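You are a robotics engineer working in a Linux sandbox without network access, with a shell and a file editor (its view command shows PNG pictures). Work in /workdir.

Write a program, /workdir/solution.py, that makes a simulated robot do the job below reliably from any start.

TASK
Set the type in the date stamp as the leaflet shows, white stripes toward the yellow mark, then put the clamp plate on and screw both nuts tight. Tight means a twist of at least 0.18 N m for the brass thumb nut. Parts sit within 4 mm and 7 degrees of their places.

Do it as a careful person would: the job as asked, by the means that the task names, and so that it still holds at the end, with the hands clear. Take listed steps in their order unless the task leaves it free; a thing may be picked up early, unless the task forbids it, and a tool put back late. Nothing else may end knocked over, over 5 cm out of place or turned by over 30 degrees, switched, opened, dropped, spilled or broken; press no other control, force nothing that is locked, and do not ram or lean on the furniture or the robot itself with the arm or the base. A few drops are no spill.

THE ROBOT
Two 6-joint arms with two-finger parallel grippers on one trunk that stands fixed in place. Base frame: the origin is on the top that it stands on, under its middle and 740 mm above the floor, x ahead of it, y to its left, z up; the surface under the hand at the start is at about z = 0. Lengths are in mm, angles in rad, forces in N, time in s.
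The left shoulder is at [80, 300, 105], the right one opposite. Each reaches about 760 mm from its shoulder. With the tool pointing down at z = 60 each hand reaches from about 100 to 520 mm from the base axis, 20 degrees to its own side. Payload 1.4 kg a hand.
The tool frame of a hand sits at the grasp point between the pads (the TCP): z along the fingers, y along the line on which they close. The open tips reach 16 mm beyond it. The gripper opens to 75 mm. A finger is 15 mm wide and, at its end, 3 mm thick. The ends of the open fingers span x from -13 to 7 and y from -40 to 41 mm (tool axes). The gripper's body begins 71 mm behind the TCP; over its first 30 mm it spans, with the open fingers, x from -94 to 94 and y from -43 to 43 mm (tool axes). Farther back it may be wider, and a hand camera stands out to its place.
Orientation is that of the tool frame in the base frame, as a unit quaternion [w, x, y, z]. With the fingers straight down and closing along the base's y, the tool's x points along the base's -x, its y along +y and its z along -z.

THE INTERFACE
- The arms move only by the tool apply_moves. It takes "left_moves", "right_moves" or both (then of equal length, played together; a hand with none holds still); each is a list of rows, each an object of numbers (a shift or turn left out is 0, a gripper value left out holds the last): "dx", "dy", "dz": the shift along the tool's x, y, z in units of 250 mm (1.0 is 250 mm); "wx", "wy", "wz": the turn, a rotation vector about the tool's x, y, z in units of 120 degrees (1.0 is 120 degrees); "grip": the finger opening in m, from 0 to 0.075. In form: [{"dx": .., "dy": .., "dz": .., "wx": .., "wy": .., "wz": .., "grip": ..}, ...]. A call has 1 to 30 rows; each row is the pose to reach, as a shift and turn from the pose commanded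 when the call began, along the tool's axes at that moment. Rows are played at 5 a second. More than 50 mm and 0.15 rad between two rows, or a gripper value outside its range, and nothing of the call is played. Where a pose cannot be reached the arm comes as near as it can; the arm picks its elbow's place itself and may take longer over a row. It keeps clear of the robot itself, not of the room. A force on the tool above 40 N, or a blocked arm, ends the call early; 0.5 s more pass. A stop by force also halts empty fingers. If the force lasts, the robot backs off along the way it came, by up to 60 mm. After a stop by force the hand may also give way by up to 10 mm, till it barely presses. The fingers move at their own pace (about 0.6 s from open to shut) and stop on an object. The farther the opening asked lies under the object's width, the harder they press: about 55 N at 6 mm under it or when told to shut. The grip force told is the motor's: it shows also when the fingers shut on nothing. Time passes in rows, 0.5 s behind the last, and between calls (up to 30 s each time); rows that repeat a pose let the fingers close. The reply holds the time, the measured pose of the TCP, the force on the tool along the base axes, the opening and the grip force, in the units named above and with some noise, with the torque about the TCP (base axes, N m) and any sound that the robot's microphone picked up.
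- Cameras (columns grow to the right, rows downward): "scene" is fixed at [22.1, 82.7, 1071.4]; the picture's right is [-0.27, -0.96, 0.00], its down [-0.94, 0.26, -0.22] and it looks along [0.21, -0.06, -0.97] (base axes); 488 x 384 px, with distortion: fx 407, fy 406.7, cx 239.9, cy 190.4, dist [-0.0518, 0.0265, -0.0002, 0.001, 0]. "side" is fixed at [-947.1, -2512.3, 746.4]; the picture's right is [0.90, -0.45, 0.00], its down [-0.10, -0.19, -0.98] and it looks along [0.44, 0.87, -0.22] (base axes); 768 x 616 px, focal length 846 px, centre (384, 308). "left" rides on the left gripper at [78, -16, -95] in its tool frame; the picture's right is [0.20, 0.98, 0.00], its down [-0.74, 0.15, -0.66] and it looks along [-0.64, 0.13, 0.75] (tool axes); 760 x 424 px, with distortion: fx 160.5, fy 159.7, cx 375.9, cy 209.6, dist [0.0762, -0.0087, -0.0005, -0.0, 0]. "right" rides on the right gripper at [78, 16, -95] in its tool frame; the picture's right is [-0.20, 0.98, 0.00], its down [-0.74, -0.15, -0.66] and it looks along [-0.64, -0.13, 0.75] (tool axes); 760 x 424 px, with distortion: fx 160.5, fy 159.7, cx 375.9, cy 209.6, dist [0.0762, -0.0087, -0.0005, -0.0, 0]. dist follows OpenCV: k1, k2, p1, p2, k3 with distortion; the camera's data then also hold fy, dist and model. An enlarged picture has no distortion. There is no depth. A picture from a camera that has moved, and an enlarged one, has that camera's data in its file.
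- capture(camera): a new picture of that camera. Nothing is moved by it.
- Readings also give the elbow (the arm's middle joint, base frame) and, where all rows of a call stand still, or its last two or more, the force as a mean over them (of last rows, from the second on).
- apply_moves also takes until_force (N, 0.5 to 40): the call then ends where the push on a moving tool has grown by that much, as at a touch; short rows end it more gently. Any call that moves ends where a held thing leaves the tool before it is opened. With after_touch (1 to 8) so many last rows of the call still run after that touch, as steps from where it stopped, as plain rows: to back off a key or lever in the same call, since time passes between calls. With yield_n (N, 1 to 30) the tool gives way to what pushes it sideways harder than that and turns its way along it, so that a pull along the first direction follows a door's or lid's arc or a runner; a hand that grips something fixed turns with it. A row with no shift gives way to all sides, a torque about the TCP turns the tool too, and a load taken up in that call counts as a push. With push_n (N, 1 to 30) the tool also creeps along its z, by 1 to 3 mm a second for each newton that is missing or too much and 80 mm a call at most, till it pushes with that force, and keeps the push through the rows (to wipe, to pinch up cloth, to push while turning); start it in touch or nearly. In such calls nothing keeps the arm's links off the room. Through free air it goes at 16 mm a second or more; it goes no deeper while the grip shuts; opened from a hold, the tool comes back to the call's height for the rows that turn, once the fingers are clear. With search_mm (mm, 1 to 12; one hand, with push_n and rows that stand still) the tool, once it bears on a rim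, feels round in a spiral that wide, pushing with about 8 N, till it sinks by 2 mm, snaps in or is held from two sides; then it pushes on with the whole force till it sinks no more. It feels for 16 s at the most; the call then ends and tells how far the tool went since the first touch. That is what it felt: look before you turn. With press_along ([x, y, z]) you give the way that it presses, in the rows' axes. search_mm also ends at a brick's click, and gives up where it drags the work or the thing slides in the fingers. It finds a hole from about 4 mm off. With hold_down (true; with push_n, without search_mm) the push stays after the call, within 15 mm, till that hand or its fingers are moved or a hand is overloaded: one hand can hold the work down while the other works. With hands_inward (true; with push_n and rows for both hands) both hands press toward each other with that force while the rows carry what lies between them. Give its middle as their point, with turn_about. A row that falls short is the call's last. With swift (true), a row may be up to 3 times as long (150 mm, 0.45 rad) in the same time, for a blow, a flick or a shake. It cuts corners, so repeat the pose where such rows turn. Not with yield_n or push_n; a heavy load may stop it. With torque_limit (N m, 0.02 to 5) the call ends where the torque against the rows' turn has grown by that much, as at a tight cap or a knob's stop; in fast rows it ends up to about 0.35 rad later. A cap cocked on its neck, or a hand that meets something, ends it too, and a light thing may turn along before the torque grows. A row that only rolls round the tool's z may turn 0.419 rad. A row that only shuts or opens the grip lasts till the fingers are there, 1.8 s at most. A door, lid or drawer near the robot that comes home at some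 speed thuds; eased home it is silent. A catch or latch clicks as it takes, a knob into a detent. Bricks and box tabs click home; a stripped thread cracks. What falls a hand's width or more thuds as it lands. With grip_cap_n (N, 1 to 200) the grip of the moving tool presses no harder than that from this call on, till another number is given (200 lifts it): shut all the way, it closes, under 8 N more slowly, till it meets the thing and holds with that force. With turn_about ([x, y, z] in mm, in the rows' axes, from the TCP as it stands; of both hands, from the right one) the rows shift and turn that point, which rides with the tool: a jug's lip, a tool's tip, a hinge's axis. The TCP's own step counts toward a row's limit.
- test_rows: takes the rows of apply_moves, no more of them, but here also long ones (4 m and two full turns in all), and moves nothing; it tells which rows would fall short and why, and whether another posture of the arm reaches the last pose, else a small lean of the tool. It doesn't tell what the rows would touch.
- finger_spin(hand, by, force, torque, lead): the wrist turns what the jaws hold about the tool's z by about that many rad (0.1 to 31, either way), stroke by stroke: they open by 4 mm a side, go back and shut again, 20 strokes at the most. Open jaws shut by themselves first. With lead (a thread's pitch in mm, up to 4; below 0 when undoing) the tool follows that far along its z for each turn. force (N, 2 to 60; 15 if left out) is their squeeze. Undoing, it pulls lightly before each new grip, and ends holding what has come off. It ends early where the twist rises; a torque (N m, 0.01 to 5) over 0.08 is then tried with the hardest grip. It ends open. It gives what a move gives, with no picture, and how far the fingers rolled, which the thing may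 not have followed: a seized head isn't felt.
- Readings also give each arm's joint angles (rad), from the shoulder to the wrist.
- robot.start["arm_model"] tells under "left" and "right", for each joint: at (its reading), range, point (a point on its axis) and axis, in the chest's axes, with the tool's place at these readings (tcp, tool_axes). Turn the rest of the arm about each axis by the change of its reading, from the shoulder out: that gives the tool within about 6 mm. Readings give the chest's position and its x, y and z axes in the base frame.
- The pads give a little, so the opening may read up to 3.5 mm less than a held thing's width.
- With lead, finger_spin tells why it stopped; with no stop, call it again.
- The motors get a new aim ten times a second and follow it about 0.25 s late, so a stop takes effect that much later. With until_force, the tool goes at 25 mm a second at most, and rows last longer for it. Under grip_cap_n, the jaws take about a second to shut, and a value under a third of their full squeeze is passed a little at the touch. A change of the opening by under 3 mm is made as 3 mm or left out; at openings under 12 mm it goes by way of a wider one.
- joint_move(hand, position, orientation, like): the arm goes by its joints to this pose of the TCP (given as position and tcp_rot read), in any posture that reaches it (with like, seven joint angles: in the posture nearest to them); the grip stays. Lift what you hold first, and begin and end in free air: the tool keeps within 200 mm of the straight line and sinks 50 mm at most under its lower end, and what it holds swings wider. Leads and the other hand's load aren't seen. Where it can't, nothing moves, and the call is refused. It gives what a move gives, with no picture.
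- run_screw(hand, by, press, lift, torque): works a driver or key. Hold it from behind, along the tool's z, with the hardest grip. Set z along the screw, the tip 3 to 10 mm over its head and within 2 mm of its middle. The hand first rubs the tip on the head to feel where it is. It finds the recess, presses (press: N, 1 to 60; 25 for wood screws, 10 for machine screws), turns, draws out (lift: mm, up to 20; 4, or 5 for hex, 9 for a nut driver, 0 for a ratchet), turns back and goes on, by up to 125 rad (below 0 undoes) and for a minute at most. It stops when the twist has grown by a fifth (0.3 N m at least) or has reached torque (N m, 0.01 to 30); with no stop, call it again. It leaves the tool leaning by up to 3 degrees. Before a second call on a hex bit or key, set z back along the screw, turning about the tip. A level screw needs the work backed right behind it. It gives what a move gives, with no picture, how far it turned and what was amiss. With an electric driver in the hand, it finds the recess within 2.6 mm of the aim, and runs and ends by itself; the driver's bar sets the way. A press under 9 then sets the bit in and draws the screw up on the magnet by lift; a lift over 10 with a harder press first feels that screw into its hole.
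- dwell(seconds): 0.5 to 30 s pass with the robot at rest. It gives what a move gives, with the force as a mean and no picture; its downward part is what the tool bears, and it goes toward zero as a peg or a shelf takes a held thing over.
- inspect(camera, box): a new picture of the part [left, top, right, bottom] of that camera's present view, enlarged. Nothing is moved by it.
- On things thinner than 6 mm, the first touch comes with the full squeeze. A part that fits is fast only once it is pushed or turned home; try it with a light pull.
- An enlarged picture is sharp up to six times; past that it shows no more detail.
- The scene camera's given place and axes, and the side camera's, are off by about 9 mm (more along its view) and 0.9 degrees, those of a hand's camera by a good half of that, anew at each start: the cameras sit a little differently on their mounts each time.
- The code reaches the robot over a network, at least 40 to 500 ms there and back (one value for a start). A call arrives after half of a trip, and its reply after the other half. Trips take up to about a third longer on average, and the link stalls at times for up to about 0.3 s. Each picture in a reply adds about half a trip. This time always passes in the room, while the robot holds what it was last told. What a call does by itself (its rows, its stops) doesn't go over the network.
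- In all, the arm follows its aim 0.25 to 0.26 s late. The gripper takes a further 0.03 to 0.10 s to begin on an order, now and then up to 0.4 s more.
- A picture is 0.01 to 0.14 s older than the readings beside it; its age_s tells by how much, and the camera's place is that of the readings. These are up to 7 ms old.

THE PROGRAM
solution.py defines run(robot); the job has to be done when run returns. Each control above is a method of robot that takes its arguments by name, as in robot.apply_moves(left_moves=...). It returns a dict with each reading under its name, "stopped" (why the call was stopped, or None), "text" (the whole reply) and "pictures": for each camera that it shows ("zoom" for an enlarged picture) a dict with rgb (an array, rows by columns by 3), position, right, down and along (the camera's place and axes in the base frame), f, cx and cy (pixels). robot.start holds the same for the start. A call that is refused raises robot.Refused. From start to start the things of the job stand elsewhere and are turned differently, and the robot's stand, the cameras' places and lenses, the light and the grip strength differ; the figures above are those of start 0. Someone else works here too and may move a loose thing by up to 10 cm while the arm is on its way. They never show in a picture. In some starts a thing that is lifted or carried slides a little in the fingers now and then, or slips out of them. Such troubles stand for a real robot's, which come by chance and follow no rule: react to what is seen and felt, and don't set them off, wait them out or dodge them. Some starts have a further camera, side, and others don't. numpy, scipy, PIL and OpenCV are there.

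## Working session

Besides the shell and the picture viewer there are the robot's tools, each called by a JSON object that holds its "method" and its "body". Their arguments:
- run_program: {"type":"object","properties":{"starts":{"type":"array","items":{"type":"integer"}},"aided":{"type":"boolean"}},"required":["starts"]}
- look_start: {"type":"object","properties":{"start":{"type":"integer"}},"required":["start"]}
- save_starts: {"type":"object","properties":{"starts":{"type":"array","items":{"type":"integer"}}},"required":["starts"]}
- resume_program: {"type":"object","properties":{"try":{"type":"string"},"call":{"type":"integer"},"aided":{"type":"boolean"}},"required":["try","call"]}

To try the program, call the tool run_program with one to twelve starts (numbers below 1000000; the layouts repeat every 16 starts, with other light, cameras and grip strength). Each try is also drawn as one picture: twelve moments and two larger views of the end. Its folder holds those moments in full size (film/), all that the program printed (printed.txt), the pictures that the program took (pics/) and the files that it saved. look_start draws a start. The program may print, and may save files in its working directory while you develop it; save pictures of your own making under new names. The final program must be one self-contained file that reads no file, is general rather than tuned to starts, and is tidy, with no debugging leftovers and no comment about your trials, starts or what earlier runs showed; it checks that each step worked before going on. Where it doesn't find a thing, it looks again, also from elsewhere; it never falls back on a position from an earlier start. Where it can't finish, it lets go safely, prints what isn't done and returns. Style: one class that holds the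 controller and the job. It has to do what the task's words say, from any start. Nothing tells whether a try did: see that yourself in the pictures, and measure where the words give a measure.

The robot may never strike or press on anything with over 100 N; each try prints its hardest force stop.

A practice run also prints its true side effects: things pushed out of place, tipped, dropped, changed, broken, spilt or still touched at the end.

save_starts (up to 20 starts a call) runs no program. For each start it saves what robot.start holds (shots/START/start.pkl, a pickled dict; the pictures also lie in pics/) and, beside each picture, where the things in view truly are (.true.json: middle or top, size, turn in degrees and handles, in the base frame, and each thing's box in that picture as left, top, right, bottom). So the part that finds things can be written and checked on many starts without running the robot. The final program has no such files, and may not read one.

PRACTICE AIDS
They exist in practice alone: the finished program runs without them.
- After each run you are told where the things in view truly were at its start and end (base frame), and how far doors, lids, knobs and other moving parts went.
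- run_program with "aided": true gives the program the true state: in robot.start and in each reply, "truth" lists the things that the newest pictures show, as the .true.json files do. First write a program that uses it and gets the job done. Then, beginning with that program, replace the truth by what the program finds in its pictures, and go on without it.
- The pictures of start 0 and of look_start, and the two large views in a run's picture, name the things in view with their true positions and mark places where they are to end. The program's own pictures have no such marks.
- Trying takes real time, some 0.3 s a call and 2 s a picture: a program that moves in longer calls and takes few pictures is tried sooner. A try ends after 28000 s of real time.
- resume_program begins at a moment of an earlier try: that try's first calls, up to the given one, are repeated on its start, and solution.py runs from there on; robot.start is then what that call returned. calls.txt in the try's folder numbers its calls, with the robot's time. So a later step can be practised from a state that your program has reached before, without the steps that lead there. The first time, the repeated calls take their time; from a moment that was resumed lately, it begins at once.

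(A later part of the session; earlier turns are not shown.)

```bash
cd /workdir && cat src/c_move.py
```

```text
    # ---------------------------------------------------------------------- keeping clear

    def room(self, centres, radii, spare=()):
        """How far groups of spheres stay from the fixtures and the parts, beyond the margins."""
        obstacles = list(self.fixtures.values())
        for part in self.parts:
            if part.known and part not in spare and part.parent not in self.arms:
                to_part = inv(self.where(part))
                obstacles += [(planes @ to_part, 2.0) for planes in part.shape.solids]
        points = np.c_[centres.reshape(-1, 3), np.ones(centres.size // 3)].T.astype(np.float32)
        room = np.min([(planes.astype(np.float32) @ points).max(0) - margin
                       for planes, margin in obstacles], 0)
        return (room.reshape(centres.shape[:-1]) - radii).min(-1)

    @staticmethod
    def apart(centres, radii, other_centres, other_radii):
        distances = norm(centres[..., :, None, :] - other_centres[..., None, :, :], axis=-1)
        return (distances - radii[:, None] - other_radii).min((-1, -2))

    def partner(self, arm):
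        return self.arms[arm is self.arms[0]]

    def clearance(self, arm, postures, gap, spare=(), loaded=True, alone=False):
        """The room round an arm and its load; `alone` supposes the other arm to make way."""
        centres, radii = self.spheres(arm, postures, gap)
        upper_arm = (centres[..., -7:, :], radii[-7:])
        large = np.flatnonzero(radii[:-13] > 10)
        room = self.apart(centres[..., large, :], radii[large], *upper_arm)
        centres, radii = centres[..., :-2, :], radii[:-2]
        if loaded and arm.held is not None:
            points = carry(arm_frames(arm.base, postures)[-1] @ arm.held.local, arm.held.shape.point[::6])
            room = np.minimum(room, self.apart(points, np.full(points.shape[-2], 4), *upper_arm))
            centres = np.concatenate([centres, points], -2)
            radii = np.r_[radii, np.ones(points.shape[-2])]
        other = self.partner(arm)
        others, other_radii = self.spheres(other, self.posture(other), other.gap)
        large = np.flatnonzero(other_radii > 10)[-2 if alone else 0:]
        room = np.minimum(room, self.apart(centres, radii, others[large], other_radii[large]) - 12)
        floor = 0 if all(part.known for part in self.parts) else 35
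        room = np.minimum(room, (centres[..., 2] - radii).min(-1) - floor)
        return np.minimum(room, self.room(centres, radii, spare))

    @staticmethod
    def leeway(arm, postures):
        """How far postures are from the joints' limits; negative where there is no posture."""
        readings = postures - arm.offset
        return np.nan_to_num(np.minimum(readings - arm.lowest, arm.highest - readings).min(-1), nan=-1)

    @staticmethod
    def subdivide(arm, postures, shift, turn):
        """Postures along a path that is straight in the joints, in steps no larger than given."""
        result = [postures[0]]
        for first, second in zip(postures, postures[1:]):
            tools = arm_frames(arm.base, np.linspace(first, second, 17))[-1]
            shifts = norm(np.diff(tools[:, :3, 3], axis=0), axis=1) / shift
            turns = norm(np.diff(tools[:, :3, :3], axis=0), axis=(1, 2)) / 2 ** 0.5 / turn
            way = np.r_[0, np.cumsum(np.maximum(shifts, turns) + 1e-6)]
            shares = np.interp(np.linspace(0, way[-1], int(way[-1]) + 2)[1:], way, np.linspace(0, 1, 17))
            result += list(first + shares[:, None] * (second - first))
        return np.array(result)

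    def route(self, arm, goal, gap):
        """Postures that lead to the goal with room to spare; None if no way is found."""
        start = self.posture(arm)
        ends = self.clearance(arm, np.array([start, goal]), gap)
        places = arm_frames(arm.base, np.array([start, goal]))[-1][:, :3, 3]

        def raised(posture, place, height):
            reach = norm((place - arm.base[:3, 3])[:2])
            return posture - height * np.array([0, 0.5 / reach, 0.5 / 280, -0.3 / 280, 0, 0])

        heights = [(0, 0), (0, 30), (30, 0), (30, 30), (60, 60), (100, 100)]
        best, least = None, np.inf
        for trial in range(300):
            rise, fall = heights[trial] if trial < len(heights) else self.random.uniform(0, 120, 2)
            path = [start, raised(start, places[0], rise), raised(goal, places[1], fall), goal]
            if trial >= len(heights):
                scatter = self.random.normal(size=6) * (0.3, 0.3, 0.3, 0.2, 0.2, 0.6) * min(trial / 60, 2)
                path.insert(2, (path[1] + path[2]) / 2 + scatter)
            path = np.array([path[0], *(b for a, b in zip(path, path[1:]) if norm(b - a) > 1e-6)])
            if len(path) > 2 and self.leeway(arm, path[1:-1]).min() < 0.03:
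                continue
            postures = self.subdivide(arm, path, 12, 0.08)
            tools = arm_frames(arm.base, postures)[-1][:, :3, 3]
            needed, wished = (np.minimum((ends[:, None] + rate * norm(tools - places[:, None], axis=2)).min(0),
                                         most) - 2 for rate, most in ((0.03, 6), (0.15, 14)))
            room = self.clearance(arm, postures, gap)
            if (room > needed).all() and (wished - room).max() < least:
                best, least = path[1:], (wished - room).max()
            if least < trial / 10:
                break
        return best

    # ----------------------------------------------------------------------------- moving

    def call(self, control, **arguments):
        """Use a control of the robot and take in its readings."""
        try:
            reply = getattr(self.robot, control)(**arguments)
        except self.robot.Refused as refusal:
            raise RuntimeError(f"{control} was refused: {refusal}") from refusal
        for arm in self.arms:
            self.read(arm, reply)
        return reply

    def play(self, arm, commands, gap=None, **options):
        """Command these joint readings, one a row; raises if the arm is stopped on the way."""
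        for first in range(0, len(commands), 22):
            tools = arm_frames(arm.base, np.array([arm.command, *commands[first:first + 22]]))[-1]
            steps = np.array([between(tools[0], tool) for tool in tools[1:]])
            steps /= np.repeat([250, np.radians(120)], 3)
            rows = [dict(zip(("dx", "dy", "dz", "wx", "wy", "wz"), step)) for step in steps.tolist()]
            if gap is not None:
                rows[0]["grip"] = min(float(gap), 75) / 1000
            reply = self.call("apply_moves", **{arm.name + "_moves": rows}, **options)
            arm.command = commands[first + len(rows) - 1]
            if reply["stopped"] or abs(arm.reading - arm.command).max() > 0.09 or "out of reach" in reply["text"]:
                arm.command, arm.astray = arm.reading, True
                if "torque_limit" in options:
                    return
                raise RuntimeError(f"the {arm.name} arm stopped short ({reply['stopped']})")

    def follow(self, arm, postures, gap=None, pace=38, free=True, **options):
        """Move through true postures. Each joint's command leads by what friction holds it back."""
        path = np.array([arm.reading, *(np.array(postures) - arm.offset - arm.drift)])
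        extreme = turning = arm.reading
        commands = [arm.command]
        for aim in self.subdivide(arm, path, pace, 0.125)[1:]:
            ahead = (aim - extreme) * (2 * arm.rising - 1)
            turns = ahead < -0.003
            arm.rising = arm.rising ^ turns
            turning = np.where(turns, extreme, turning)
            extreme = np.where(turns | (ahead > 0), aim, extreme)
            commands.append(aim - arm.lag[arm.rising, range(6)])
        self.play(arm, self.subdivide(arm, commands, 47, 0.142)[1:], gap, **options)
        if free and abs(arm.reading - aim).max() < 0.025:
            surprise = np.where(abs(aim - turning) > 0.006, arm.reading - aim, 0)
            arm.lag += 0.1 * surprise
            arm.lag[arm.rising, range(6)] += 0.15 * surprise

    def settle(self, arm, target, tolerance=0.7):
        """Nudge the joints that fall short of a pose nearby: they stick and slip."""
        for _ in range(4):
            miss = between(self.where(arm), target)
            if norm(miss * (1, 1, 0.3, 30, 30, 60)) < tolerance:
                return
            need = self.reach(arm, target) - self.posture(arm)
            back = need * (2 * arm.rising - 1) < 0
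            turns = back & (abs(need) > 0.0025)
            arm.rising = arm.rising ^ turns
            lead = np.where(turns, -0.7 * arm.lag[arm.rising, range(6)], arm.command - arm.reading)
            self.play(arm, [arm.reading + lead + need * (turns | ~back)])

    def reach(self, arm, tool):
        posture = arm_joints(arm.base, tool)
        if self.leeway(arm, posture).min() < 0.004:
            raise RuntimeError(f"a pose is out of the {arm.name} arm's reach")
        return posture

    def glide(self, arm, target, gap=None, pace=10, free=True):
        """Move the tool along a straight line."""
        here = self.where(arm)
        step = between(here, target)
        count = int(max(norm(step[:3]) / pace, norm(step[3:]) / 0.1)) + 1
        tools = np.array([moved(here, step * k / count) for k in range(1, count + 1)])
        self.follow(arm, self.reach(arm, tools), gap, 1.2 * pace, free)

    def rise(self, arm, height):
        """Lift the tool straight up; where its reach ends, the shoulder does the rest."""
        heights = np.linspace(0, height, int(height / 12) + 2)
        postures = [self.posture(arm)]
        for step in heights[1:]:
            posture = arm_joints(arm.base, pose(step * Z) @ self.where(arm))
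            if self.leeway(arm, posture) < 0.01:
                distance = norm((self.where(arm) - arm.base)[:2, 3])
                posture = postures[-1] - heights[1] / distance * np.eye(6)[1]
            postures.append(posture)
        self.follow(arm, postures[1:], pace=15, free=False)

    def grip(self, arm, gap):
        self.play(arm, [arm.command], gap)

    def regain(self, arm):
        """After a stop the commanded pose isn't known; a move by the joints sets it anew."""
        if arm.astray:
            tool = arm_frames(arm.base, arm.reading)[-1]
            self.call("joint_move", hand=arm.name, position=tool[:3, 3].tolist(), like=list(arm.angles),
                      orientation=np.roll(Rotation.from_matrix(tool[:3, :3]).as_quat(), 1).tolist())
            arm.command, arm.astray = arm_joints(arm.base, tool), False

    def make_way(self, arm, postures):
        """Move the other arm off if it is near these postures."""
        other = self.partner(arm)
        centres, radii = self.spheres(other, self.posture(other), other.gap)
        if self.apart(*self.spheres(arm, np.array(postures), 75), centres[:-2], radii[:-2]).min() < 40:
            self.park(other, away_from=postures)

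    def travel(self, arm, goal, gap=None):
        """Go to a posture, round all that is in the way; the other arm makes way if it has to."""
        self.regain(arm)
        width = max(arm.gap, gap or 0)
        self.make_way(arm, [goal])
        path = self.route(arm, goal, width)
        if path is None:
            self.park(self.partner(arm), away_from=self.subdivide(arm, [self.posture(arm), goal], 80, 1))
            path = self.route(arm, goal, width)
        if path is None:
            raise RuntimeError(f"no way is free for the {arm.name} arm")
        if len(path):
            self.follow(arm, [*np.repeat(path[:-1], 2, 0), path[-1]], gap)

    def park(self, arm, swing=0.0, away_from=()):
        """Fold an arm up, swung about that far inward, and clear of these postures of the other."""
        self.regain(arm)
        other = self.partner(arm)
        swings = np.outer(np.linspace(-1.5, 1.5, 21), np.eye(6)[0])
        postures = np.vstack([FOLDED + swings, RAISED + swings])
        merit = (5 * np.minimum(self.clearance(arm, postures, 75), 20)
                 - 15 * abs(postures[:, 0] + arm.side * swing) + 25 * postures[:, 2])
        centres, radii = self.spheres(arm, postures, 75)
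        for posture in away_from:
            distance = self.apart(centres[:, :-2], radii[:-2], *self.spheres(other, posture, 75))
            merit += 2 * np.minimum(distance, 60) / len(away_from)
        for goal in postures[np.argsort(-merit)[:4]]:
            if norm(goal - self.posture(arm)) < 0.1:
                return
            path = self.route(arm, goal, arm.gap)
            if path is not None:
                self.follow(arm, [*np.repeat(path[:-1], 2, 0), path[-1]])
                return

    # --------------------------------------------------------------------------- planning

    def grasp_costs(self, arm, part, places, grasps, seating=False):
        """What it costs to have each grasp on a part at each place, and at which of its twins."""
        twins = part.shape.twins
        tools = (places[:, None] @ twins)[:, :, None] @ np.array([grasp.tool for grasp in grasps])
        away = tools.copy()
        away[..., :3, 3] += 42 * (Z if seating else -tools[..., :3, 2])
        postures = arm_joints(arm.base, np.array([tools, away]))
        slack = 0.02 if part.parent is arm else 0
        leeway = self.leeway(arm, postures).min(0) + slack
        tilt = np.arccos(np.clip(-tools[..., 2, 2], -1, 1))
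        costs = np.full(tilt.shape, np.inf)
        widths = np.array([grasp.width for grasp in grasps])
        spare = [part, self.holder, self.plate] if seating and part not in self.blocks else [part]
        for width in set(widths):
            fit = (leeway > 0.04) & (tilt < 1.1) & (widths == width)
            if fit.any():
                room = self.clearance(arm, postures[:, fit], width + 8, spare, False, True).min(0) + 100 * slack
                costs[fit] = np.where(room > 0, 0.6 * np.exp(-room / 5) + 0.2 * (width > widths[0]), np.inf)
        if seating and part in self.nuts:
            costs += 0.4 * np.maximum(7 - np.isfinite(costs).sum(1, keepdims=True), 0)
        costs += (8 if seating else 0.8) * tilt ** 2 + 0.4 * np.exp(-np.maximum(leeway, 0) / 0.12)
        for name, failure in part.failures:
            near = norm((tools - failure)[..., :3, :] * (60, 60, 60, 1), axis=(-1, -2)) < 15
            costs += 0.7 * near * (name == arm.name)
        return costs.min(1), costs.argmin(1)

    def relay_places(self, part, rests):
        """Poses on free stretches of the table where a part can be set down to be taken anew."""
        shape = part.shape
        spots = box(np.arange(-60, 640, 30), np.arange(-560, 560, 30), [15])
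        spots = spots[(np.c_[spots, np.ones(len(spots))] @ self.table.T).max(1) < -25]
        merit = np.minimum(self.room(spots[:, None], np.zeros(1), [part]), shape.radius + 40)
        for arm in self.arms:
            merit -= 0.08 * np.maximum(abs(norm((spots - arm.base[:3, 3])[:, :2], axis=1) - 320) - 80, 0)
        merit -= 0.03 * norm(spots - self.where(part)[:3, 3], axis=1)
        turns = spins(12)[:, None] @ np.array(rests)
        places = []
        for _ in range(9):
            spot = spots[merit.argmax()]
            merit[norm(spots - spot, axis=1) < 80] = -np.inf
            places += list(pose(spot * (1, 1, 0)) @ turns.reshape(-1, 4, 4))
        points = carry(np.array(places), shape.point[::4])
        inside = (points @ self.table[:, :3].T + self.table[:, 3]).max((1, 2)) < 0
        return np.array(places)[inside & (self.room(points, np.zeros(points.shape[1]), [part]) > 10)]

    def free_seats(self, part):
        """The poses on the holder that a part may take."""
        return [seat for seat in part.places
                if not any(other is not part and other.parent is self.holder and other.known
                           and other.shape.colour == part.shape.colour
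                           and norm((other.local - seat)[:3, 3]) < 8 for other in self.parts)]

    def twisted(self, part, angle):
        place = self.where(part)
        centre = carry(place, [part.shape.centre])[0]
        return pose(centre, angle * Z) @ pose(-centre) @ place

    def plan(self, part):
        """The next move toward a part's seat: an arm and a grasp or, once it is held, where it goes."""
        seats = self.free_seats(part)
        goals = self.where(self.holder) @ np.array(seats)
        grasps = part.shape.grasps
        holding = part.parent in self.arms
        # A block that stands free turns with the closing pads, so it may be taken a little askew.
        twists = np.array([0, -0.2, 0.2, -0.4, 0.4] if part in self.blocks and part.parent is None else [0])
        for rests in ([], part.shape.rests[:1], part.shape.rests):
            places = self.relay_places(part, rests) if rests else goals[:0]

            def table(arm, grasps):
                return [np.vstack(pair) for pair in zip(self.grasp_costs(arm, part, goals, grasps, True),
                                                        self.grasp_costs(arm, part, places, grasps))]

            costs = np.hstack([table(arm, grasps)[0] for arm in self.arms])
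            value = np.r_[np.zeros(len(goals)), np.full(len(places), np.inf)]
            for _ in range(4):
                onward = (costs + value[:, None]).min(0) + 1
                value[len(goals):] = (costs + onward).min(1)[len(goals):]
            if holding:
                own, twins = table(part.parent, [Record(tool=inv(part.local), width=part.parent.gap)])
                total, twins = own[:, 0] + value + 1, twins[:, 0]
            else:
                starts = np.array([self.twisted(part, twist) for twist in twists])
                own, twins = np.concatenate([self.grasp_costs(arm, part, starts, grasps)
                                             for arm in self.arms], -1)
                total, twins = (own + onward + 4 * abs(twists)[:, None]).ravel(), twins.ravel()
            best = total.argmin()
            if total[best] < (np.inf if rests else 2.4):
                twin = part.shape.twins[int(twins[best])]
                if holding:
                    return Record(seated=best < len(goals), place=[*seats, *places][best] @ twin)
                grasp = grasps[best % len(grasps)]
                twist, arm = divmod(best // len(grasps), 2)
                return Record(arm=self.arms[arm], width=grasp.width,
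                              tool=inv(self.where(part)) @ starts[twist] @ twin @ grasp.tool)
        return None

    def viewpoint(self, arms, parts, weights):
        """An arm and a posture from which its camera sees many of the parts, and their marks."""
        places = np.array([self.where(part) for part in parts])
        targets = np.array([carry(place, [part.shape.centre])[0] for place, part in zip(places, parts)])
        best = Record(merit=-np.inf)
        for arm in arms:
            postures = self.random.uniform((-1.7, -0.7, -0.9, 0, -0.5, -1.9), (1.7, 1.1, 1.0, 1.5, 0.5, 1.9), (9000, 6))
            tools = arm_frames(arm.base, postures)[-1]
            keep = (abs(tools[:, 2, 3] - 150) < 55) & (tools[:, 2, 2] < -0.75) & (self.leeway(arm, postures) > 0.06)
            postures, tools = postures[keep], tools[keep]
            cameras = tools @ self.cameras[arm.name].local
            seen = carry(inv(cameras), targets)
            distance = norm(seen, axis=2)
            across, down = np.moveaxis(seen[..., :2] / np.maximum(seen[..., 2:], 1), -1, 0)
            visible = (abs(across) < 1.2) & (down > -0.85) & (down < -0.25) & (distance < 420)
            eyes = np.moveaxis(carry(inv(places), cameras[:, :3, 3]), 0, 1)
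            worth = np.where([part.shape.mark is not None for part in parts],
                             np.clip(abs(eyes[..., 1]) / distance ** 2 * 800 - 0.8, 0.1, 1), 0.5)
            merit = (visible * worth) @ weights - 0.15 * norm(postures - self.posture(arm), axis=1)
            merit[self.clearance(arm, postures, 75, alone=True) < 25] = -np.inf
            k = merit.argmax()
            if merit[k] > best.merit:
                best = Record(merit=merit[k], arm=arm, posture=postures[k],
                              parts=[parts[i] for i in np.argsort(-worth[k] * weights) if visible[k, i]])
        if best.merit == -np.inf:
            raise RuntimeError("there is no place to look from")
        return best
```

```bash
cd /workdir && cat src/d_job.py
```

```text
    # --------------------------------------------------------------------------- surveying

    def missing(self):
        return [part for part in self.parts if not part.known]

    def search(self):
        """Look for the missing parts from above and from the hands, moving the arms between looks."""
        swings = [(), (0, 0), (1.1, -0.5), (-0.5, 1.1)]
        for attempt in range(32):
            if attempt < len(swings) or attempt % 4 == 0:
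                choice = swings[attempt] if attempt < len(swings) else self.random.uniform(-0.8, 1.3, 2)
                for arm, swing in zip(self.arms, choice):
                    self.park(arm, swing)
                names = ["scene"] + [arm.name for arm in self.arms] * (attempt > 1)
            else:
                names = [self.roam(self.arms[attempt % 2])]
            for name in names:
                self.discover(name)
                if not self.missing():
                    return
        raise LookupError("not found: " + ", ".join(part.name for part in self.missing()))

    def roam(self, arm):
        """Point a hand's camera at some stretch of the table; gives the camera's name."""
        spots = arm.base[:3, 3] * (1, 1, 0) + self.random.uniform((0, -350, 0), (550, 350, 0), (12, 3))
        probes = [Record(parent=None, local=pose(spot), shape=self.nuts[0].shape) for spot in spots]
        try:
            self.travel(arm, self.viewpoint([arm], probes, np.ones(len(probes))).posture)
        except RuntimeError:
            self.recover(arm)
        return arm.name

    def unread(self, parts):
        """The parts of which it isn't known yet which way their mark faces."""
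        return [part for part in parts if part.shape.mark and part.facing < 1 + (part is self.holder)]

    def visit(self, arms, parts, gap=None, count=4):
        """Look at some parts from the side with a hand's camera, the unread ones above all."""
        unread = self.unread(parts)
        stand = self.viewpoint(arms, parts, np.array([1 if part in unread else 0.25 for part in parts]))
        self.travel(stand.arm, stand.posture, gap)
        if gap is not None:
            stand.arm.checked += self.find_fingertips(stand.arm)
            self.register(stand.arm.name)
        chosen = [part for k, part in enumerate(stand.parts) if part in unread or k < count]
        for part in sorted(chosen, key=lambda part: part.shape.radius > 50):
            self.look(stand.arm.name, part)
        return stand.arm

    def calibrate(self, arm):
        """Learn how a hand's camera sits and how its joints read, from a few looks round."""
        arm.checked = 0
        for _ in range(5):
            if arm.checked < 2:
                self.visit([arm], self.loose(), (75, 20)[arm.checked])
        self.park(arm)

    def survey(self):
        """Find everything, and learn the errors of cameras and joints by looking from several sides."""
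        if self.find_leaflet(self.photo("scene")) < 0.68:
            for arm in self.arms:
                self.regain(arm)
                self.follow(arm, [FOLDED - 0.8 * arm.side * np.eye(6)[0]])
            self.find_leaflet(self.photo("scene"))
        self.map_room()
        self.search()
        self.map_room()
        for arm in self.arms:
            self.calibrate(arm)
        self.map_room()

    def locate(self, part):
        """Make sure that it is known where all parts are, and how this one and the holder face."""
        for attempt in range(7):
            if self.missing():
                self.search()
            unread = self.unread([part, self.holder])
            if not unread:
                return
            self.visit(self.arms, self.unread(self.loose()) if attempt == 0 else unread, count=0)
            if attempt % 3 == 2:
                for lost in self.unread([part, self.holder]):
                    lost.known = False
        raise RuntimeError(f"can't tell which way the {unread[0].name} faces")

    # --------------------------------------------------------------------------- handling

    def pick(self, part, grasp):
        """Take a part with the planned grasp, after a last look at it, and lift it."""
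        arm, back = grasp.arm, pose(-42 * Z)
        goal = self.reach(arm, self.where(part) @ grasp.tool)
        gaps = grasp.width + np.array([16, 12, 8])
        rooms = [self.clearance(arm, goal, gap, [part], alone=True) for gap in gaps]
        gap = gaps[np.argmax(np.minimum(rooms, min(max(rooms), 1) - 1e-3))]
        if self.where(self.partner(arm))[2, 3] < 130:
            self.park(self.partner(arm))
        self.make_way(arm, [goal])
        for _ in range(3):
            self.travel(arm, self.reach(arm, self.where(part) @ grasp.tool @ back), gap)
            if not self.look(arm.name, part):
                part.known = False
                raise RuntimeError(f"the {part.name} isn't where it was")
            if self.unread([part]):
                raise RuntimeError(f"the {part.name} has been moved")
            offset = between(self.where(arm), self.where(part) @ grasp.tool @ back)
            if norm(offset[3:]) > 0.5 or norm(offset[:3]) > 25:
                raise RuntimeError(f"the {part.name} has been moved")
            if norm(offset[:2]) < 6 and norm(offset[3:]) < 0.1:
                break
        target = self.where(part) @ grasp.tool
        part.failures.append((arm.name, target))
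        if self.clearance(arm, self.reach(arm, target), gap - 2, [part]) < -2:
            raise RuntimeError(f"there is no room to take the {part.name}")
        if gap < gaps[0]:
            self.glide(arm, target @ pose(-26 * Z), pace=8)
            self.settle(arm, target @ pose(-26 * Z), 1.2)
        self.glide(arm, target @ pose(-9 * Z), pace=14)
        self.glide(arm, target, pace=5)
        self.grip(arm, 0)
        if not -4.5 < arm.gap - grasp.width < 2.5:
            self.grip(arm, gap)
            self.loosen(part, (4, 4, 0, 0, 0, 0.2))
            part.upset = True
            raise RuntimeError(f"the {part.name} wasn't gripped as planned")
        self.take_hold(arm, part)
        self.glide(arm, pose(6 * Z) @ target @ pose(-2 * Z), pace=5, free=False)
        self.glide(arm, pose(4 * Z) @ target @ pose(-38 * Z), pace=16)
        self.check_hold(arm)
        part.failures.pop()

    def take_hold(self, arm, part):
        """The pads centre what they grip and turn it square to the closing line."""
        local = inv(self.where(arm)) @ self.where(part)
        closing = local[1, :3]
        axis = unit(closing * (1, 1, 0)) if part in self.nuts else np.rint(closing)
        centre = carry(local, [part.shape.centre])[0] * (1, 0, 1)
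        local = pose(centre) @ pose(turn=np.cross(local[:3, :3] @ axis, Y)) @ pose(-local[:3, 3]) @ local
        self.attach(part, arm, self.where(arm) @ local @ pose(-part.shape.centre), (1.5, 0.5, 1.5, 0.01, 0.03, 0.01))
        arm.held, arm.width = part, arm.gap

    def check_hold(self, arm):
        """See how the part sits in the fingers now: it may have slid."""
        part = arm.held
        if arm.gap > arm.width - 4:
            view = self.close_up(arm.name, part)
            for slide in (0.5, 4):
                self.loosen(part, slide * np.array([1, 0.1, 1, 0.003, 0.03, 0.003]))
                if self.track(part, view):
                    return view
        raise RuntimeError(f"the {part.name} isn't in the fingers as it should be")

    def release(self, arm, parent, place, deviations, gap):
        self.grip(arm, gap)
        self.attach(arm.held, parent, place, deviations)
        arm.held = None

    def set_down(self, arm, place):
        """Put the held part on the table."""
        part = arm.held
        self.travel(arm, self.reach(arm, pose(4 * Z) @ place @ inv(part.local) @ pose(-38 * Z)))
        self.check_hold(arm)
        target = place @ inv(part.local)
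        self.glide(arm, pose(3 * Z) @ target @ pose(-5 * Z), pace=14)
        self.glide(arm, pose(-0.7 * Z) @ target, pace=4, free=False)
        self.release(arm, None, place, (2, 2, 0.4, 0.004, 0.004, 0.04), arm.width + 13)
        self.glide(arm, target @ pose(-42 * Z), pace=14)

    def lay_aside(self, arm):
        """Put the held part on a free stretch of the table, upright or else tilted as it is held."""
        part = arm.held
        tilted = self.where(part).copy()
        tilted[:3, 3] = 0
        tilted[2, 3] = part.shape.rounding - carry(tilted, part.shape.corners)[:, 2].min()
        for rest in (SAME, tilted, pose(12 * Z) @ tilted):
            places = self.relay_places(part, [rest])
            costs, twins = self.grasp_costs(arm, part, places, [Record(tool=inv(part.local), width=arm.gap)])
            if np.isfinite(costs).any():
                self.set_down(arm, places[costs.argmin()] @ part.shape.twins[twins[costs.argmin(), 0]])
                if rest is not SAME:
                    self.lose(part)
                return
        raise RuntimeError(f"there is no place to put the {part.name} down")

    def lose(self, part):
        """Note that a part has to be searched for, and may have tumbled."""
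        part.known, part.parent, part.upset = False, None, True
        if part is self.plate:
            part.shape = plate_shape()

    def drag(self, part):
        """Where no grasp is to be had, press the shut fingertips on a part and draw it to a better place."""
        place = self.where(part)
        shifts = np.array([pose(shift) for shift in np.vstack([ring(45, 0, 16), ring(80, 0, 16)])])
        costs = np.min([self.grasp_costs(arm, part, shifts @ place, part.shape.grasps)[0].min(1)
                        for arm in self.arms], 0)
        for way in (shifts, (shifts + SAME) / 2):
            points = carry(way @ place, part.shape.point[::4])
            costs[self.room(points, np.zeros(points.shape[1]), [part]) < 2] = np.inf
        top = carry(place, [part.shape.centre])[0] * (1, 1, 2)
        ways = itertools.product(np.radians([0, 25, 40, 48, 54, 60]), self.arms, (0, 1.6, -1.6), (0, 0.3, -0.3))
        for lean, arm, roll, veer in ways:
            outward = np.arctan2(*(top - arm.base[:3, 3])[1::-1])
            tool = pose(top, (outward + veer) * Z) @ pose(turn=-lean * Y) @ DOWN @ pose(-17 * Z, roll * Z)
            for k in np.argsort(costs)[:min(np.isfinite(costs).sum(), 3)]:
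                tools = np.array([pose(30 * Z) @ tool, tool, shifts[k] @ tool, pose(30 * Z) @ shifts[k] @ tool])
                postures = arm_joints(arm.base, tools)
                if (self.leeway(arm, postures).min() > 0.05
                        and self.clearance(arm, postures, 0, [part], alone=True).min() > 2):
                    self.travel(arm, postures[0], 0)
                    if not self.look(arm.name, part):
                        part.known = False
                        raise RuntimeError(f"the {part.name} isn't where it was")
                    pressed = pose((self.where(part) - place)[:3, 3] - 5 * Z) @ tool
                    self.glide(arm, pose(9 * Z) @ pressed, pace=6)
                    self.settle(arm, pose(9 * Z) @ pressed, 1.2)
                    self.glide(arm, pressed, pace=3, free=False)
                    self.glide(arm, shifts[k] @ pressed, pace=5, free=False)
                    self.rise(arm, 45)
                    part.known = False
                    return
        raise RuntimeError(f"no way to handle the {part.name} was found")

    def look_at_holder(self, arm):
        if not self.follow_holder(arm.name, 0.3) and not self.follow_holder(arm.name, 2):
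            self.holder.known = False
            raise RuntimeError("the holder isn't where it was")

    def miss(self, part, seat):
        """How a part lies off its seat: shift and turn along the holder's axes."""
        offset = between(self.where(self.holder) @ seat, self.where(part))
        return np.r_[seat[:3, :3] @ offset[:3], seat[:3, :3] @ offset[3:]]

    def over(self, arm, seat, x=0, y=0, z=0, yaw=0):
        """The tool's pose with the held part that far off its seat, along the holder's axes."""
        return self.where(self.holder) @ pose((x, y, z)) @ seat @ pose(turn=yaw * Z) @ inv(arm.held.local)

    def hover(self, arm, seat, offsets):
        """Bring the held part to the first of these offsets from its seat that the arm can take."""
        for offset in [*offsets, (0, 0, 42)]:
            posture = arm_joints(arm.base, self.over(arm, seat, *offset))
            if self.leeway(arm, posture) > 0.015 and self.clearance(arm, posture, arm.gap, alone=True) > -2:
                self.travel(arm, posture)
                self.look_at_holder(arm)
                self.check_hold(arm)
                return offset
        raise RuntimeError(f"there is no room to bring the {arm.held.name} over its place")

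    def lower(self, arm, seat, heights, sweeps):
        """Lower the held part by stages; where it rests on an edge, rub it to and fro till it sinks."""
        for height in heights:
            self.glide(arm, self.over(arm, seat, z=height), pace=3, free=False)
            for sweep in [*sweeps, None]:
                miss = self.miss(arm.held, seat)
                if miss[2] < max(height, 0) + 2.2:
                    break
                if sweep is None:
                    return False
                x, y, yaw = np.array(sweep) * np.copysign(1, -miss[[0, 1, 5]] @ sweep)
                tools = [self.over(arm, seat, k * x, k * y, height, k * yaw) for k in (0, 1, -1, 0)]
                self.follow(arm, self.reach(arm, np.array(tools)), pace=1.5, free=False)
        return True

    def leave_on_holder(self, arm, seat, gap):
        part = arm.held
        play = (1, 0.5, 1, 0.02, 0.02, 0.02) if part in self.blocks else (0.4, 0.4, 0.4, 0.002, 0.002, 0.004)
        self.release(arm, self.holder, self.where(self.holder) @ seat, play, gap)
        self.rise(arm, 40)
        self.look_at_holder(arm)
        if part is not self.plate:
            self.look(arm.name, part)

    def insert_block(self, arm, seat):
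        """Bring a block down beside its neighbour, move it up to it, and lower it into the slot."""
        outward = 7 * np.sign(seat[0, 3] - self.blocks[0].places[0][0, 3])
        depth = HOLDER_TOP - SLOT_FLOOR
        self.hover(arm, seat, [(outward, 0, 44), (outward, 0, 38)])
        self.glide(arm, self.over(arm, seat, x=outward, z=26), pace=8)
        if self.miss(arm.held, seat)[2] < 30:
            self.glide(arm, self.over(arm, seat, z=depth + 3), pace=4)
            self.look_at_holder(arm)
            self.settle(arm, self.over(arm, seat, z=depth + 3))
            if self.lower(arm, seat, (depth - 5.5, -1), [(0, 5, 0), (4, 0, 0), (0, 7, 0.04)]):
                return self.leave_on_holder(arm, seat, arm.width + 10)
        raise RuntimeError(f"the {arm.held.name} doesn't go into its slot")

    def fit_plate(self, arm, seat):
        """The plate hides the holder, so it comes in from the side that leaves the camera a view."""
        aside = arm.side * np.sign((seat @ inv(arm.held.local))[1, 1])
        aside = self.hover(arm, seat, [(0, y * aside, 44) for y in (40, -50, 25, -35)])[1]
        self.glide(arm, self.over(arm, seat, y=aside / 5, z=33), pace=8)
        self.look(arm.name, self.holder)
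        self.glide(arm, self.over(arm, seat, z=29), pace=3)
        self.settle(arm, self.over(arm, seat, z=29), 0.5)
        sweeps = [(0, 3, 0), (3, 0, 0), (0, 0, 0.025), (0, 6, 0), (6, 0, 0)]
        if not self.lower(arm, seat, (18, 11, -1), sweeps):
            raise RuntimeError("the clamp plate doesn't go down over the type and the studs")
        self.plate.shape = plate_shape(seated=True)
        self.leave_on_holder(arm, seat, 72)

    def widest_stroke(self, arms, place, grasps):
        """An arm, and its tool's poses on a nut at this place, that turn it far clockwise in one go."""
        best = Record(merit=0)
        spare = [self.holder, self.plate, *self.nuts]
        for arm, grasp in itertools.product(arms, grasps):
            tools = inv(spins(52)) @ grasp
            postures = arm_joints(arm.base, np.array([SAME, pose(36 * Z)])[:, None] @ place @ tools)
            free = self.leeway(arm, postures) > 0.07
            if free.any():
                free[free] = self.clearance(arm, postures[free], 38, spare, loaded=False, alone=True) > 3
            lengths = [np.argmin(np.roll(free[0], -first)) for first in range(52)] * free[1]
            first = np.argmax(lengths)
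            merit = lengths[first] * grasp[2, 2] ** 8
            if merit > best.merit:
                best = Record(merit=merit, arm=arm, tools=np.roll(tools, -first, 0)[:lengths[first]])
        if best.merit == 0 or len(best.tools) < 6:
            raise RuntimeError("there is no room to turn a nut")
        self.make_way(best.arm, arm_joints(best.arm.base, place @ best.tools[::5]))
        return best.arm, best.tools

    def turn_nut(self, arm, nut, tools, press):
        """One stroke, with a light push; it ends where the nut is tight, and tells whether it is."""
        place = self.where(nut) if nut.parent is self.holder else self.where(arm) @ inv(tools[0])
        sinking = np.array([pose(-(press + THREAD_PITCH * k / 52) * Z) for k in range(len(tools))])
        postures = self.reach(arm, sinking @ place @ tools)
        done, easy = 0, True
        while done < len(postures) - 1:
            last = min(done + (14 if easy else 1), len(postures) - 1)
            self.follow(arm, postures[done + 1:last + 1], free=False, **{"torque_limit": 0.25} if easy else {})
            if easy and arm.astray:
                last = max(done + 1, norm(postures - self.posture(arm), axis=1).argmin())
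            gain = arm.twist - np.median(nut.idle_twists)
            if gain > NUT_TWIST:
                return True
            done, easy = last, easy and gain < 0.15 and not arm.astray
            if easy:
                nut.idle_twists.append(arm.twist)
        return False

    def start_nut(self, arm, seat):
        """Set a nut on its stud and give it a first turn; a light pull shows that the thread took."""
        nut = arm.held
        place = self.where(self.holder) @ pose(THREAD_LENGTH * Z) @ seat
        tools = self.widest_stroke([arm], place, [inv(nut.local)])[1]
        seat = seat @ tools[0] @ nut.local
        stud = Record(name="stud", parent=self.holder, local=pose(seat[:3, 3] * (1, 1, 0)), state=None,
                      known=True, shape=stud_shape())
        self.hover(arm, seat, [])
        if not self.look(arm.name, stud):
            raise RuntimeError("the stud isn't where it should be")
        self.glide(arm, self.over(arm, seat, z=30), pace=6)
        self.look(arm.name, stud)
        self.glide(arm, self.over(arm, seat, z=13), pace=4)
        self.settle(arm, self.over(arm, seat, z=13), 0.5)
        self.lower(arm, seat, [THREAD_LENGTH - 1], [(0, 3, 0), (3, 0, 0)])
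        nut.idle_twists = [0.1]
        self.turn_nut(arm, nut, tools[:27], 1.5)
        low = self.where(arm)
        self.rise(arm, 6)
        if self.where(arm)[2, 3] > low[2, 3] + 3.5:
            raise RuntimeError(f"{nut.name} didn't take the thread")
        self.glide(arm, low, pace=3, free=False)
        self.leave_on_holder(arm, pose((THREAD_LENGTH - 0.5) * Z) @ seat, 38)

    def look_at_nut(self, arm, nut):
        self.loosen(self.holder, (0.7, 0.7, 0, 0, 0, 0.007))
        self.loosen(nut, (0, 0, 0.4, 0, 0, 0))
        if not self.look(arm.name, nut):
            raise RuntimeError(f"{nut.name} isn't seen on its stud")

    def tighten(self, nut):
        """Turn a nut down stroke by stroke until it bears on the plate with the twist asked."""
        arm, tools = self.widest_stroke(self.arms, self.where(nut),
                                        [pose(Z) @ grasp.tool for grasp in nut.shape.grasps])
        self.travel(arm, self.reach(arm, pose(36 * Z) @ self.where(nut) @ tools[0]), 38)
        self.look_at_holder(arm)
        self.look_at_nut(arm, nut)
        self.glide(arm, self.where(nut) @ tools[0], pace=6)
        for _ in range(8 * 52 // (len(tools) - 1)):
            self.grip(arm, 0)
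            if not 22 < arm.gap < 28:
                raise RuntimeError(f"{nut.name} wasn't gripped as planned")
            tight = self.turn_nut(arm, nut, tools, 0.5)
            self.grip(arm, 38)
            self.regain(arm)
            done = np.argmin([norm(between(self.where(arm), self.where(nut) @ tool)[3:]) for tool in tools])
            nut.local = pose(-THREAD_PITCH * done / 52 * Z) @ nut.local
            if tight:
                break
            self.follow(arm, self.reach(arm, self.where(nut) @ tools[done::-1]))
            self.look_at_nut(arm, nut)
        self.rise(arm, 36)
        self.look_at_holder(arm)
        self.look_at_nut(arm, nut)
        if not tight or nut.local[2, 3] > HOLDER_TOP + PLATE_THICKNESS + 2.5:
            raise RuntimeError(f"{nut.name} doesn't come down tight on the plate")
        self.tight.append(nut)

    def done(self, part):
        if part in self.nuts:
            return part in self.tight
        if not part.known or part.parent is not self.holder:
            return False
        misses = [self.miss(part, part.places[0] @ twin) for twin in part.shape.twins]
        return any(norm(miss[:3]) < 3.3 and norm(miss[3:]) < 0.1 for miss in misses)

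    def recover(self, arm):
        """After a mishap: get clear, and find out whether the hand still holds its part."""
        if arm.held is not None and arm.gap < arm.width - 4:
            self.lose(arm.held)
            arm.held = None
        if arm.held is None and 3 < arm.gap < 66 and self.where(arm)[2, 3] < 85:
            self.grip(arm, arm.gap + 6)
        if self.where(arm)[2, 3] < 85:
            self.rise(arm, 90 - self.where(arm)[2, 3])
        self.regain(arm)

    def install(self, part):
        """Bring a part to its seat on the holder, whatever it takes."""
        troubles = 0
        for _ in range(20):
            try:
                if troubles:
                    for arm in self.arms:
                        self.recover(arm)
                if self.done(part):
                    return
                if part in self.nuts and part.parent is self.holder:
                    self.tighten(part)
                    continue
                self.locate(part)
                move, arm = self.plan(part), part.parent
                if move is None and arm in self.arms:
                    self.lay_aside(arm)
                elif move is None:
                    self.drag(part)
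                elif arm not in self.arms:
                    self.pick(part, move)
                elif not move.seated:
                    self.set_down(arm, move.place)
                else:
                    part.failures.append((arm.name, self.over(arm, move.place)))
                    (self.insert_block if part in self.blocks else
                     self.fit_plate if part is self.plate else self.start_nut)(arm, move.place)
            except RuntimeError as trouble:
                print(f"Trouble: {trouble}.")
                troubles += 1
                if troubles > 8:
                    break
        raise RuntimeError(f"the {part.name} isn't in its place")

    def set_type(self):
        """Set all blocks, and see that each still stands in its place before the plate covers them."""
        for _ in range(3):
            for block in self.blocks:
                self.install(block)
            verdicts = dict.fromkeys(range(len(self.blocks)))
            for _ in range(3):
                unseen = [k for k, verdict in verdicts.items() if not verdict]
                if unseen:
                    stand = self.viewpoint(self.arms, [self.blocks[k] for k in unseen], np.ones(len(unseen)))
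                    self.travel(stand.arm, stand.posture)
                    if self.follow_holder(stand.arm.name, 0.3):
                        view = self.close_up(stand.arm.name, self.holder)
                        verdicts.update({k: verdict for k in unseen
                                         if (verdict := self.fills(self.blocks[k], view)) is not None})
            for k, verdict in verdicts.items():
                if verdict is not None and not verdict:
                    self.lose(self.blocks[k])
            if all(self.done(block) for block in self.blocks):
                return
        raise RuntimeError("the type doesn't stay in its place")

    def withdraw(self, arm):
        """Put down what the hand still holds, and fold the arm away."""
        self.recover(arm)
        if arm.held is not None:
            self.lay_aside(arm)
        self.park(arm)

    def run(self):
        try:
            self.survey()
            self.set_type()
            for part in (self.plate, *self.nuts):
                self.install(part)
        except (RuntimeError, LookupError) as trouble:
            print(f"Giving up: {trouble}.")
        for arm in self.arms:
            try:
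                self.withdraw(arm)
            except RuntimeError as trouble:
                print(f"The {arm.name} arm isn't folded away: {trouble}.")
        left = [part.name for part in self.parts[1:] if not self.done(part)]
        print("Not done: " + ", ".join(left) + "." if left else "The type is set and both nuts are tight.")


def run(robot):
    DateStampJob(robot).run()
```

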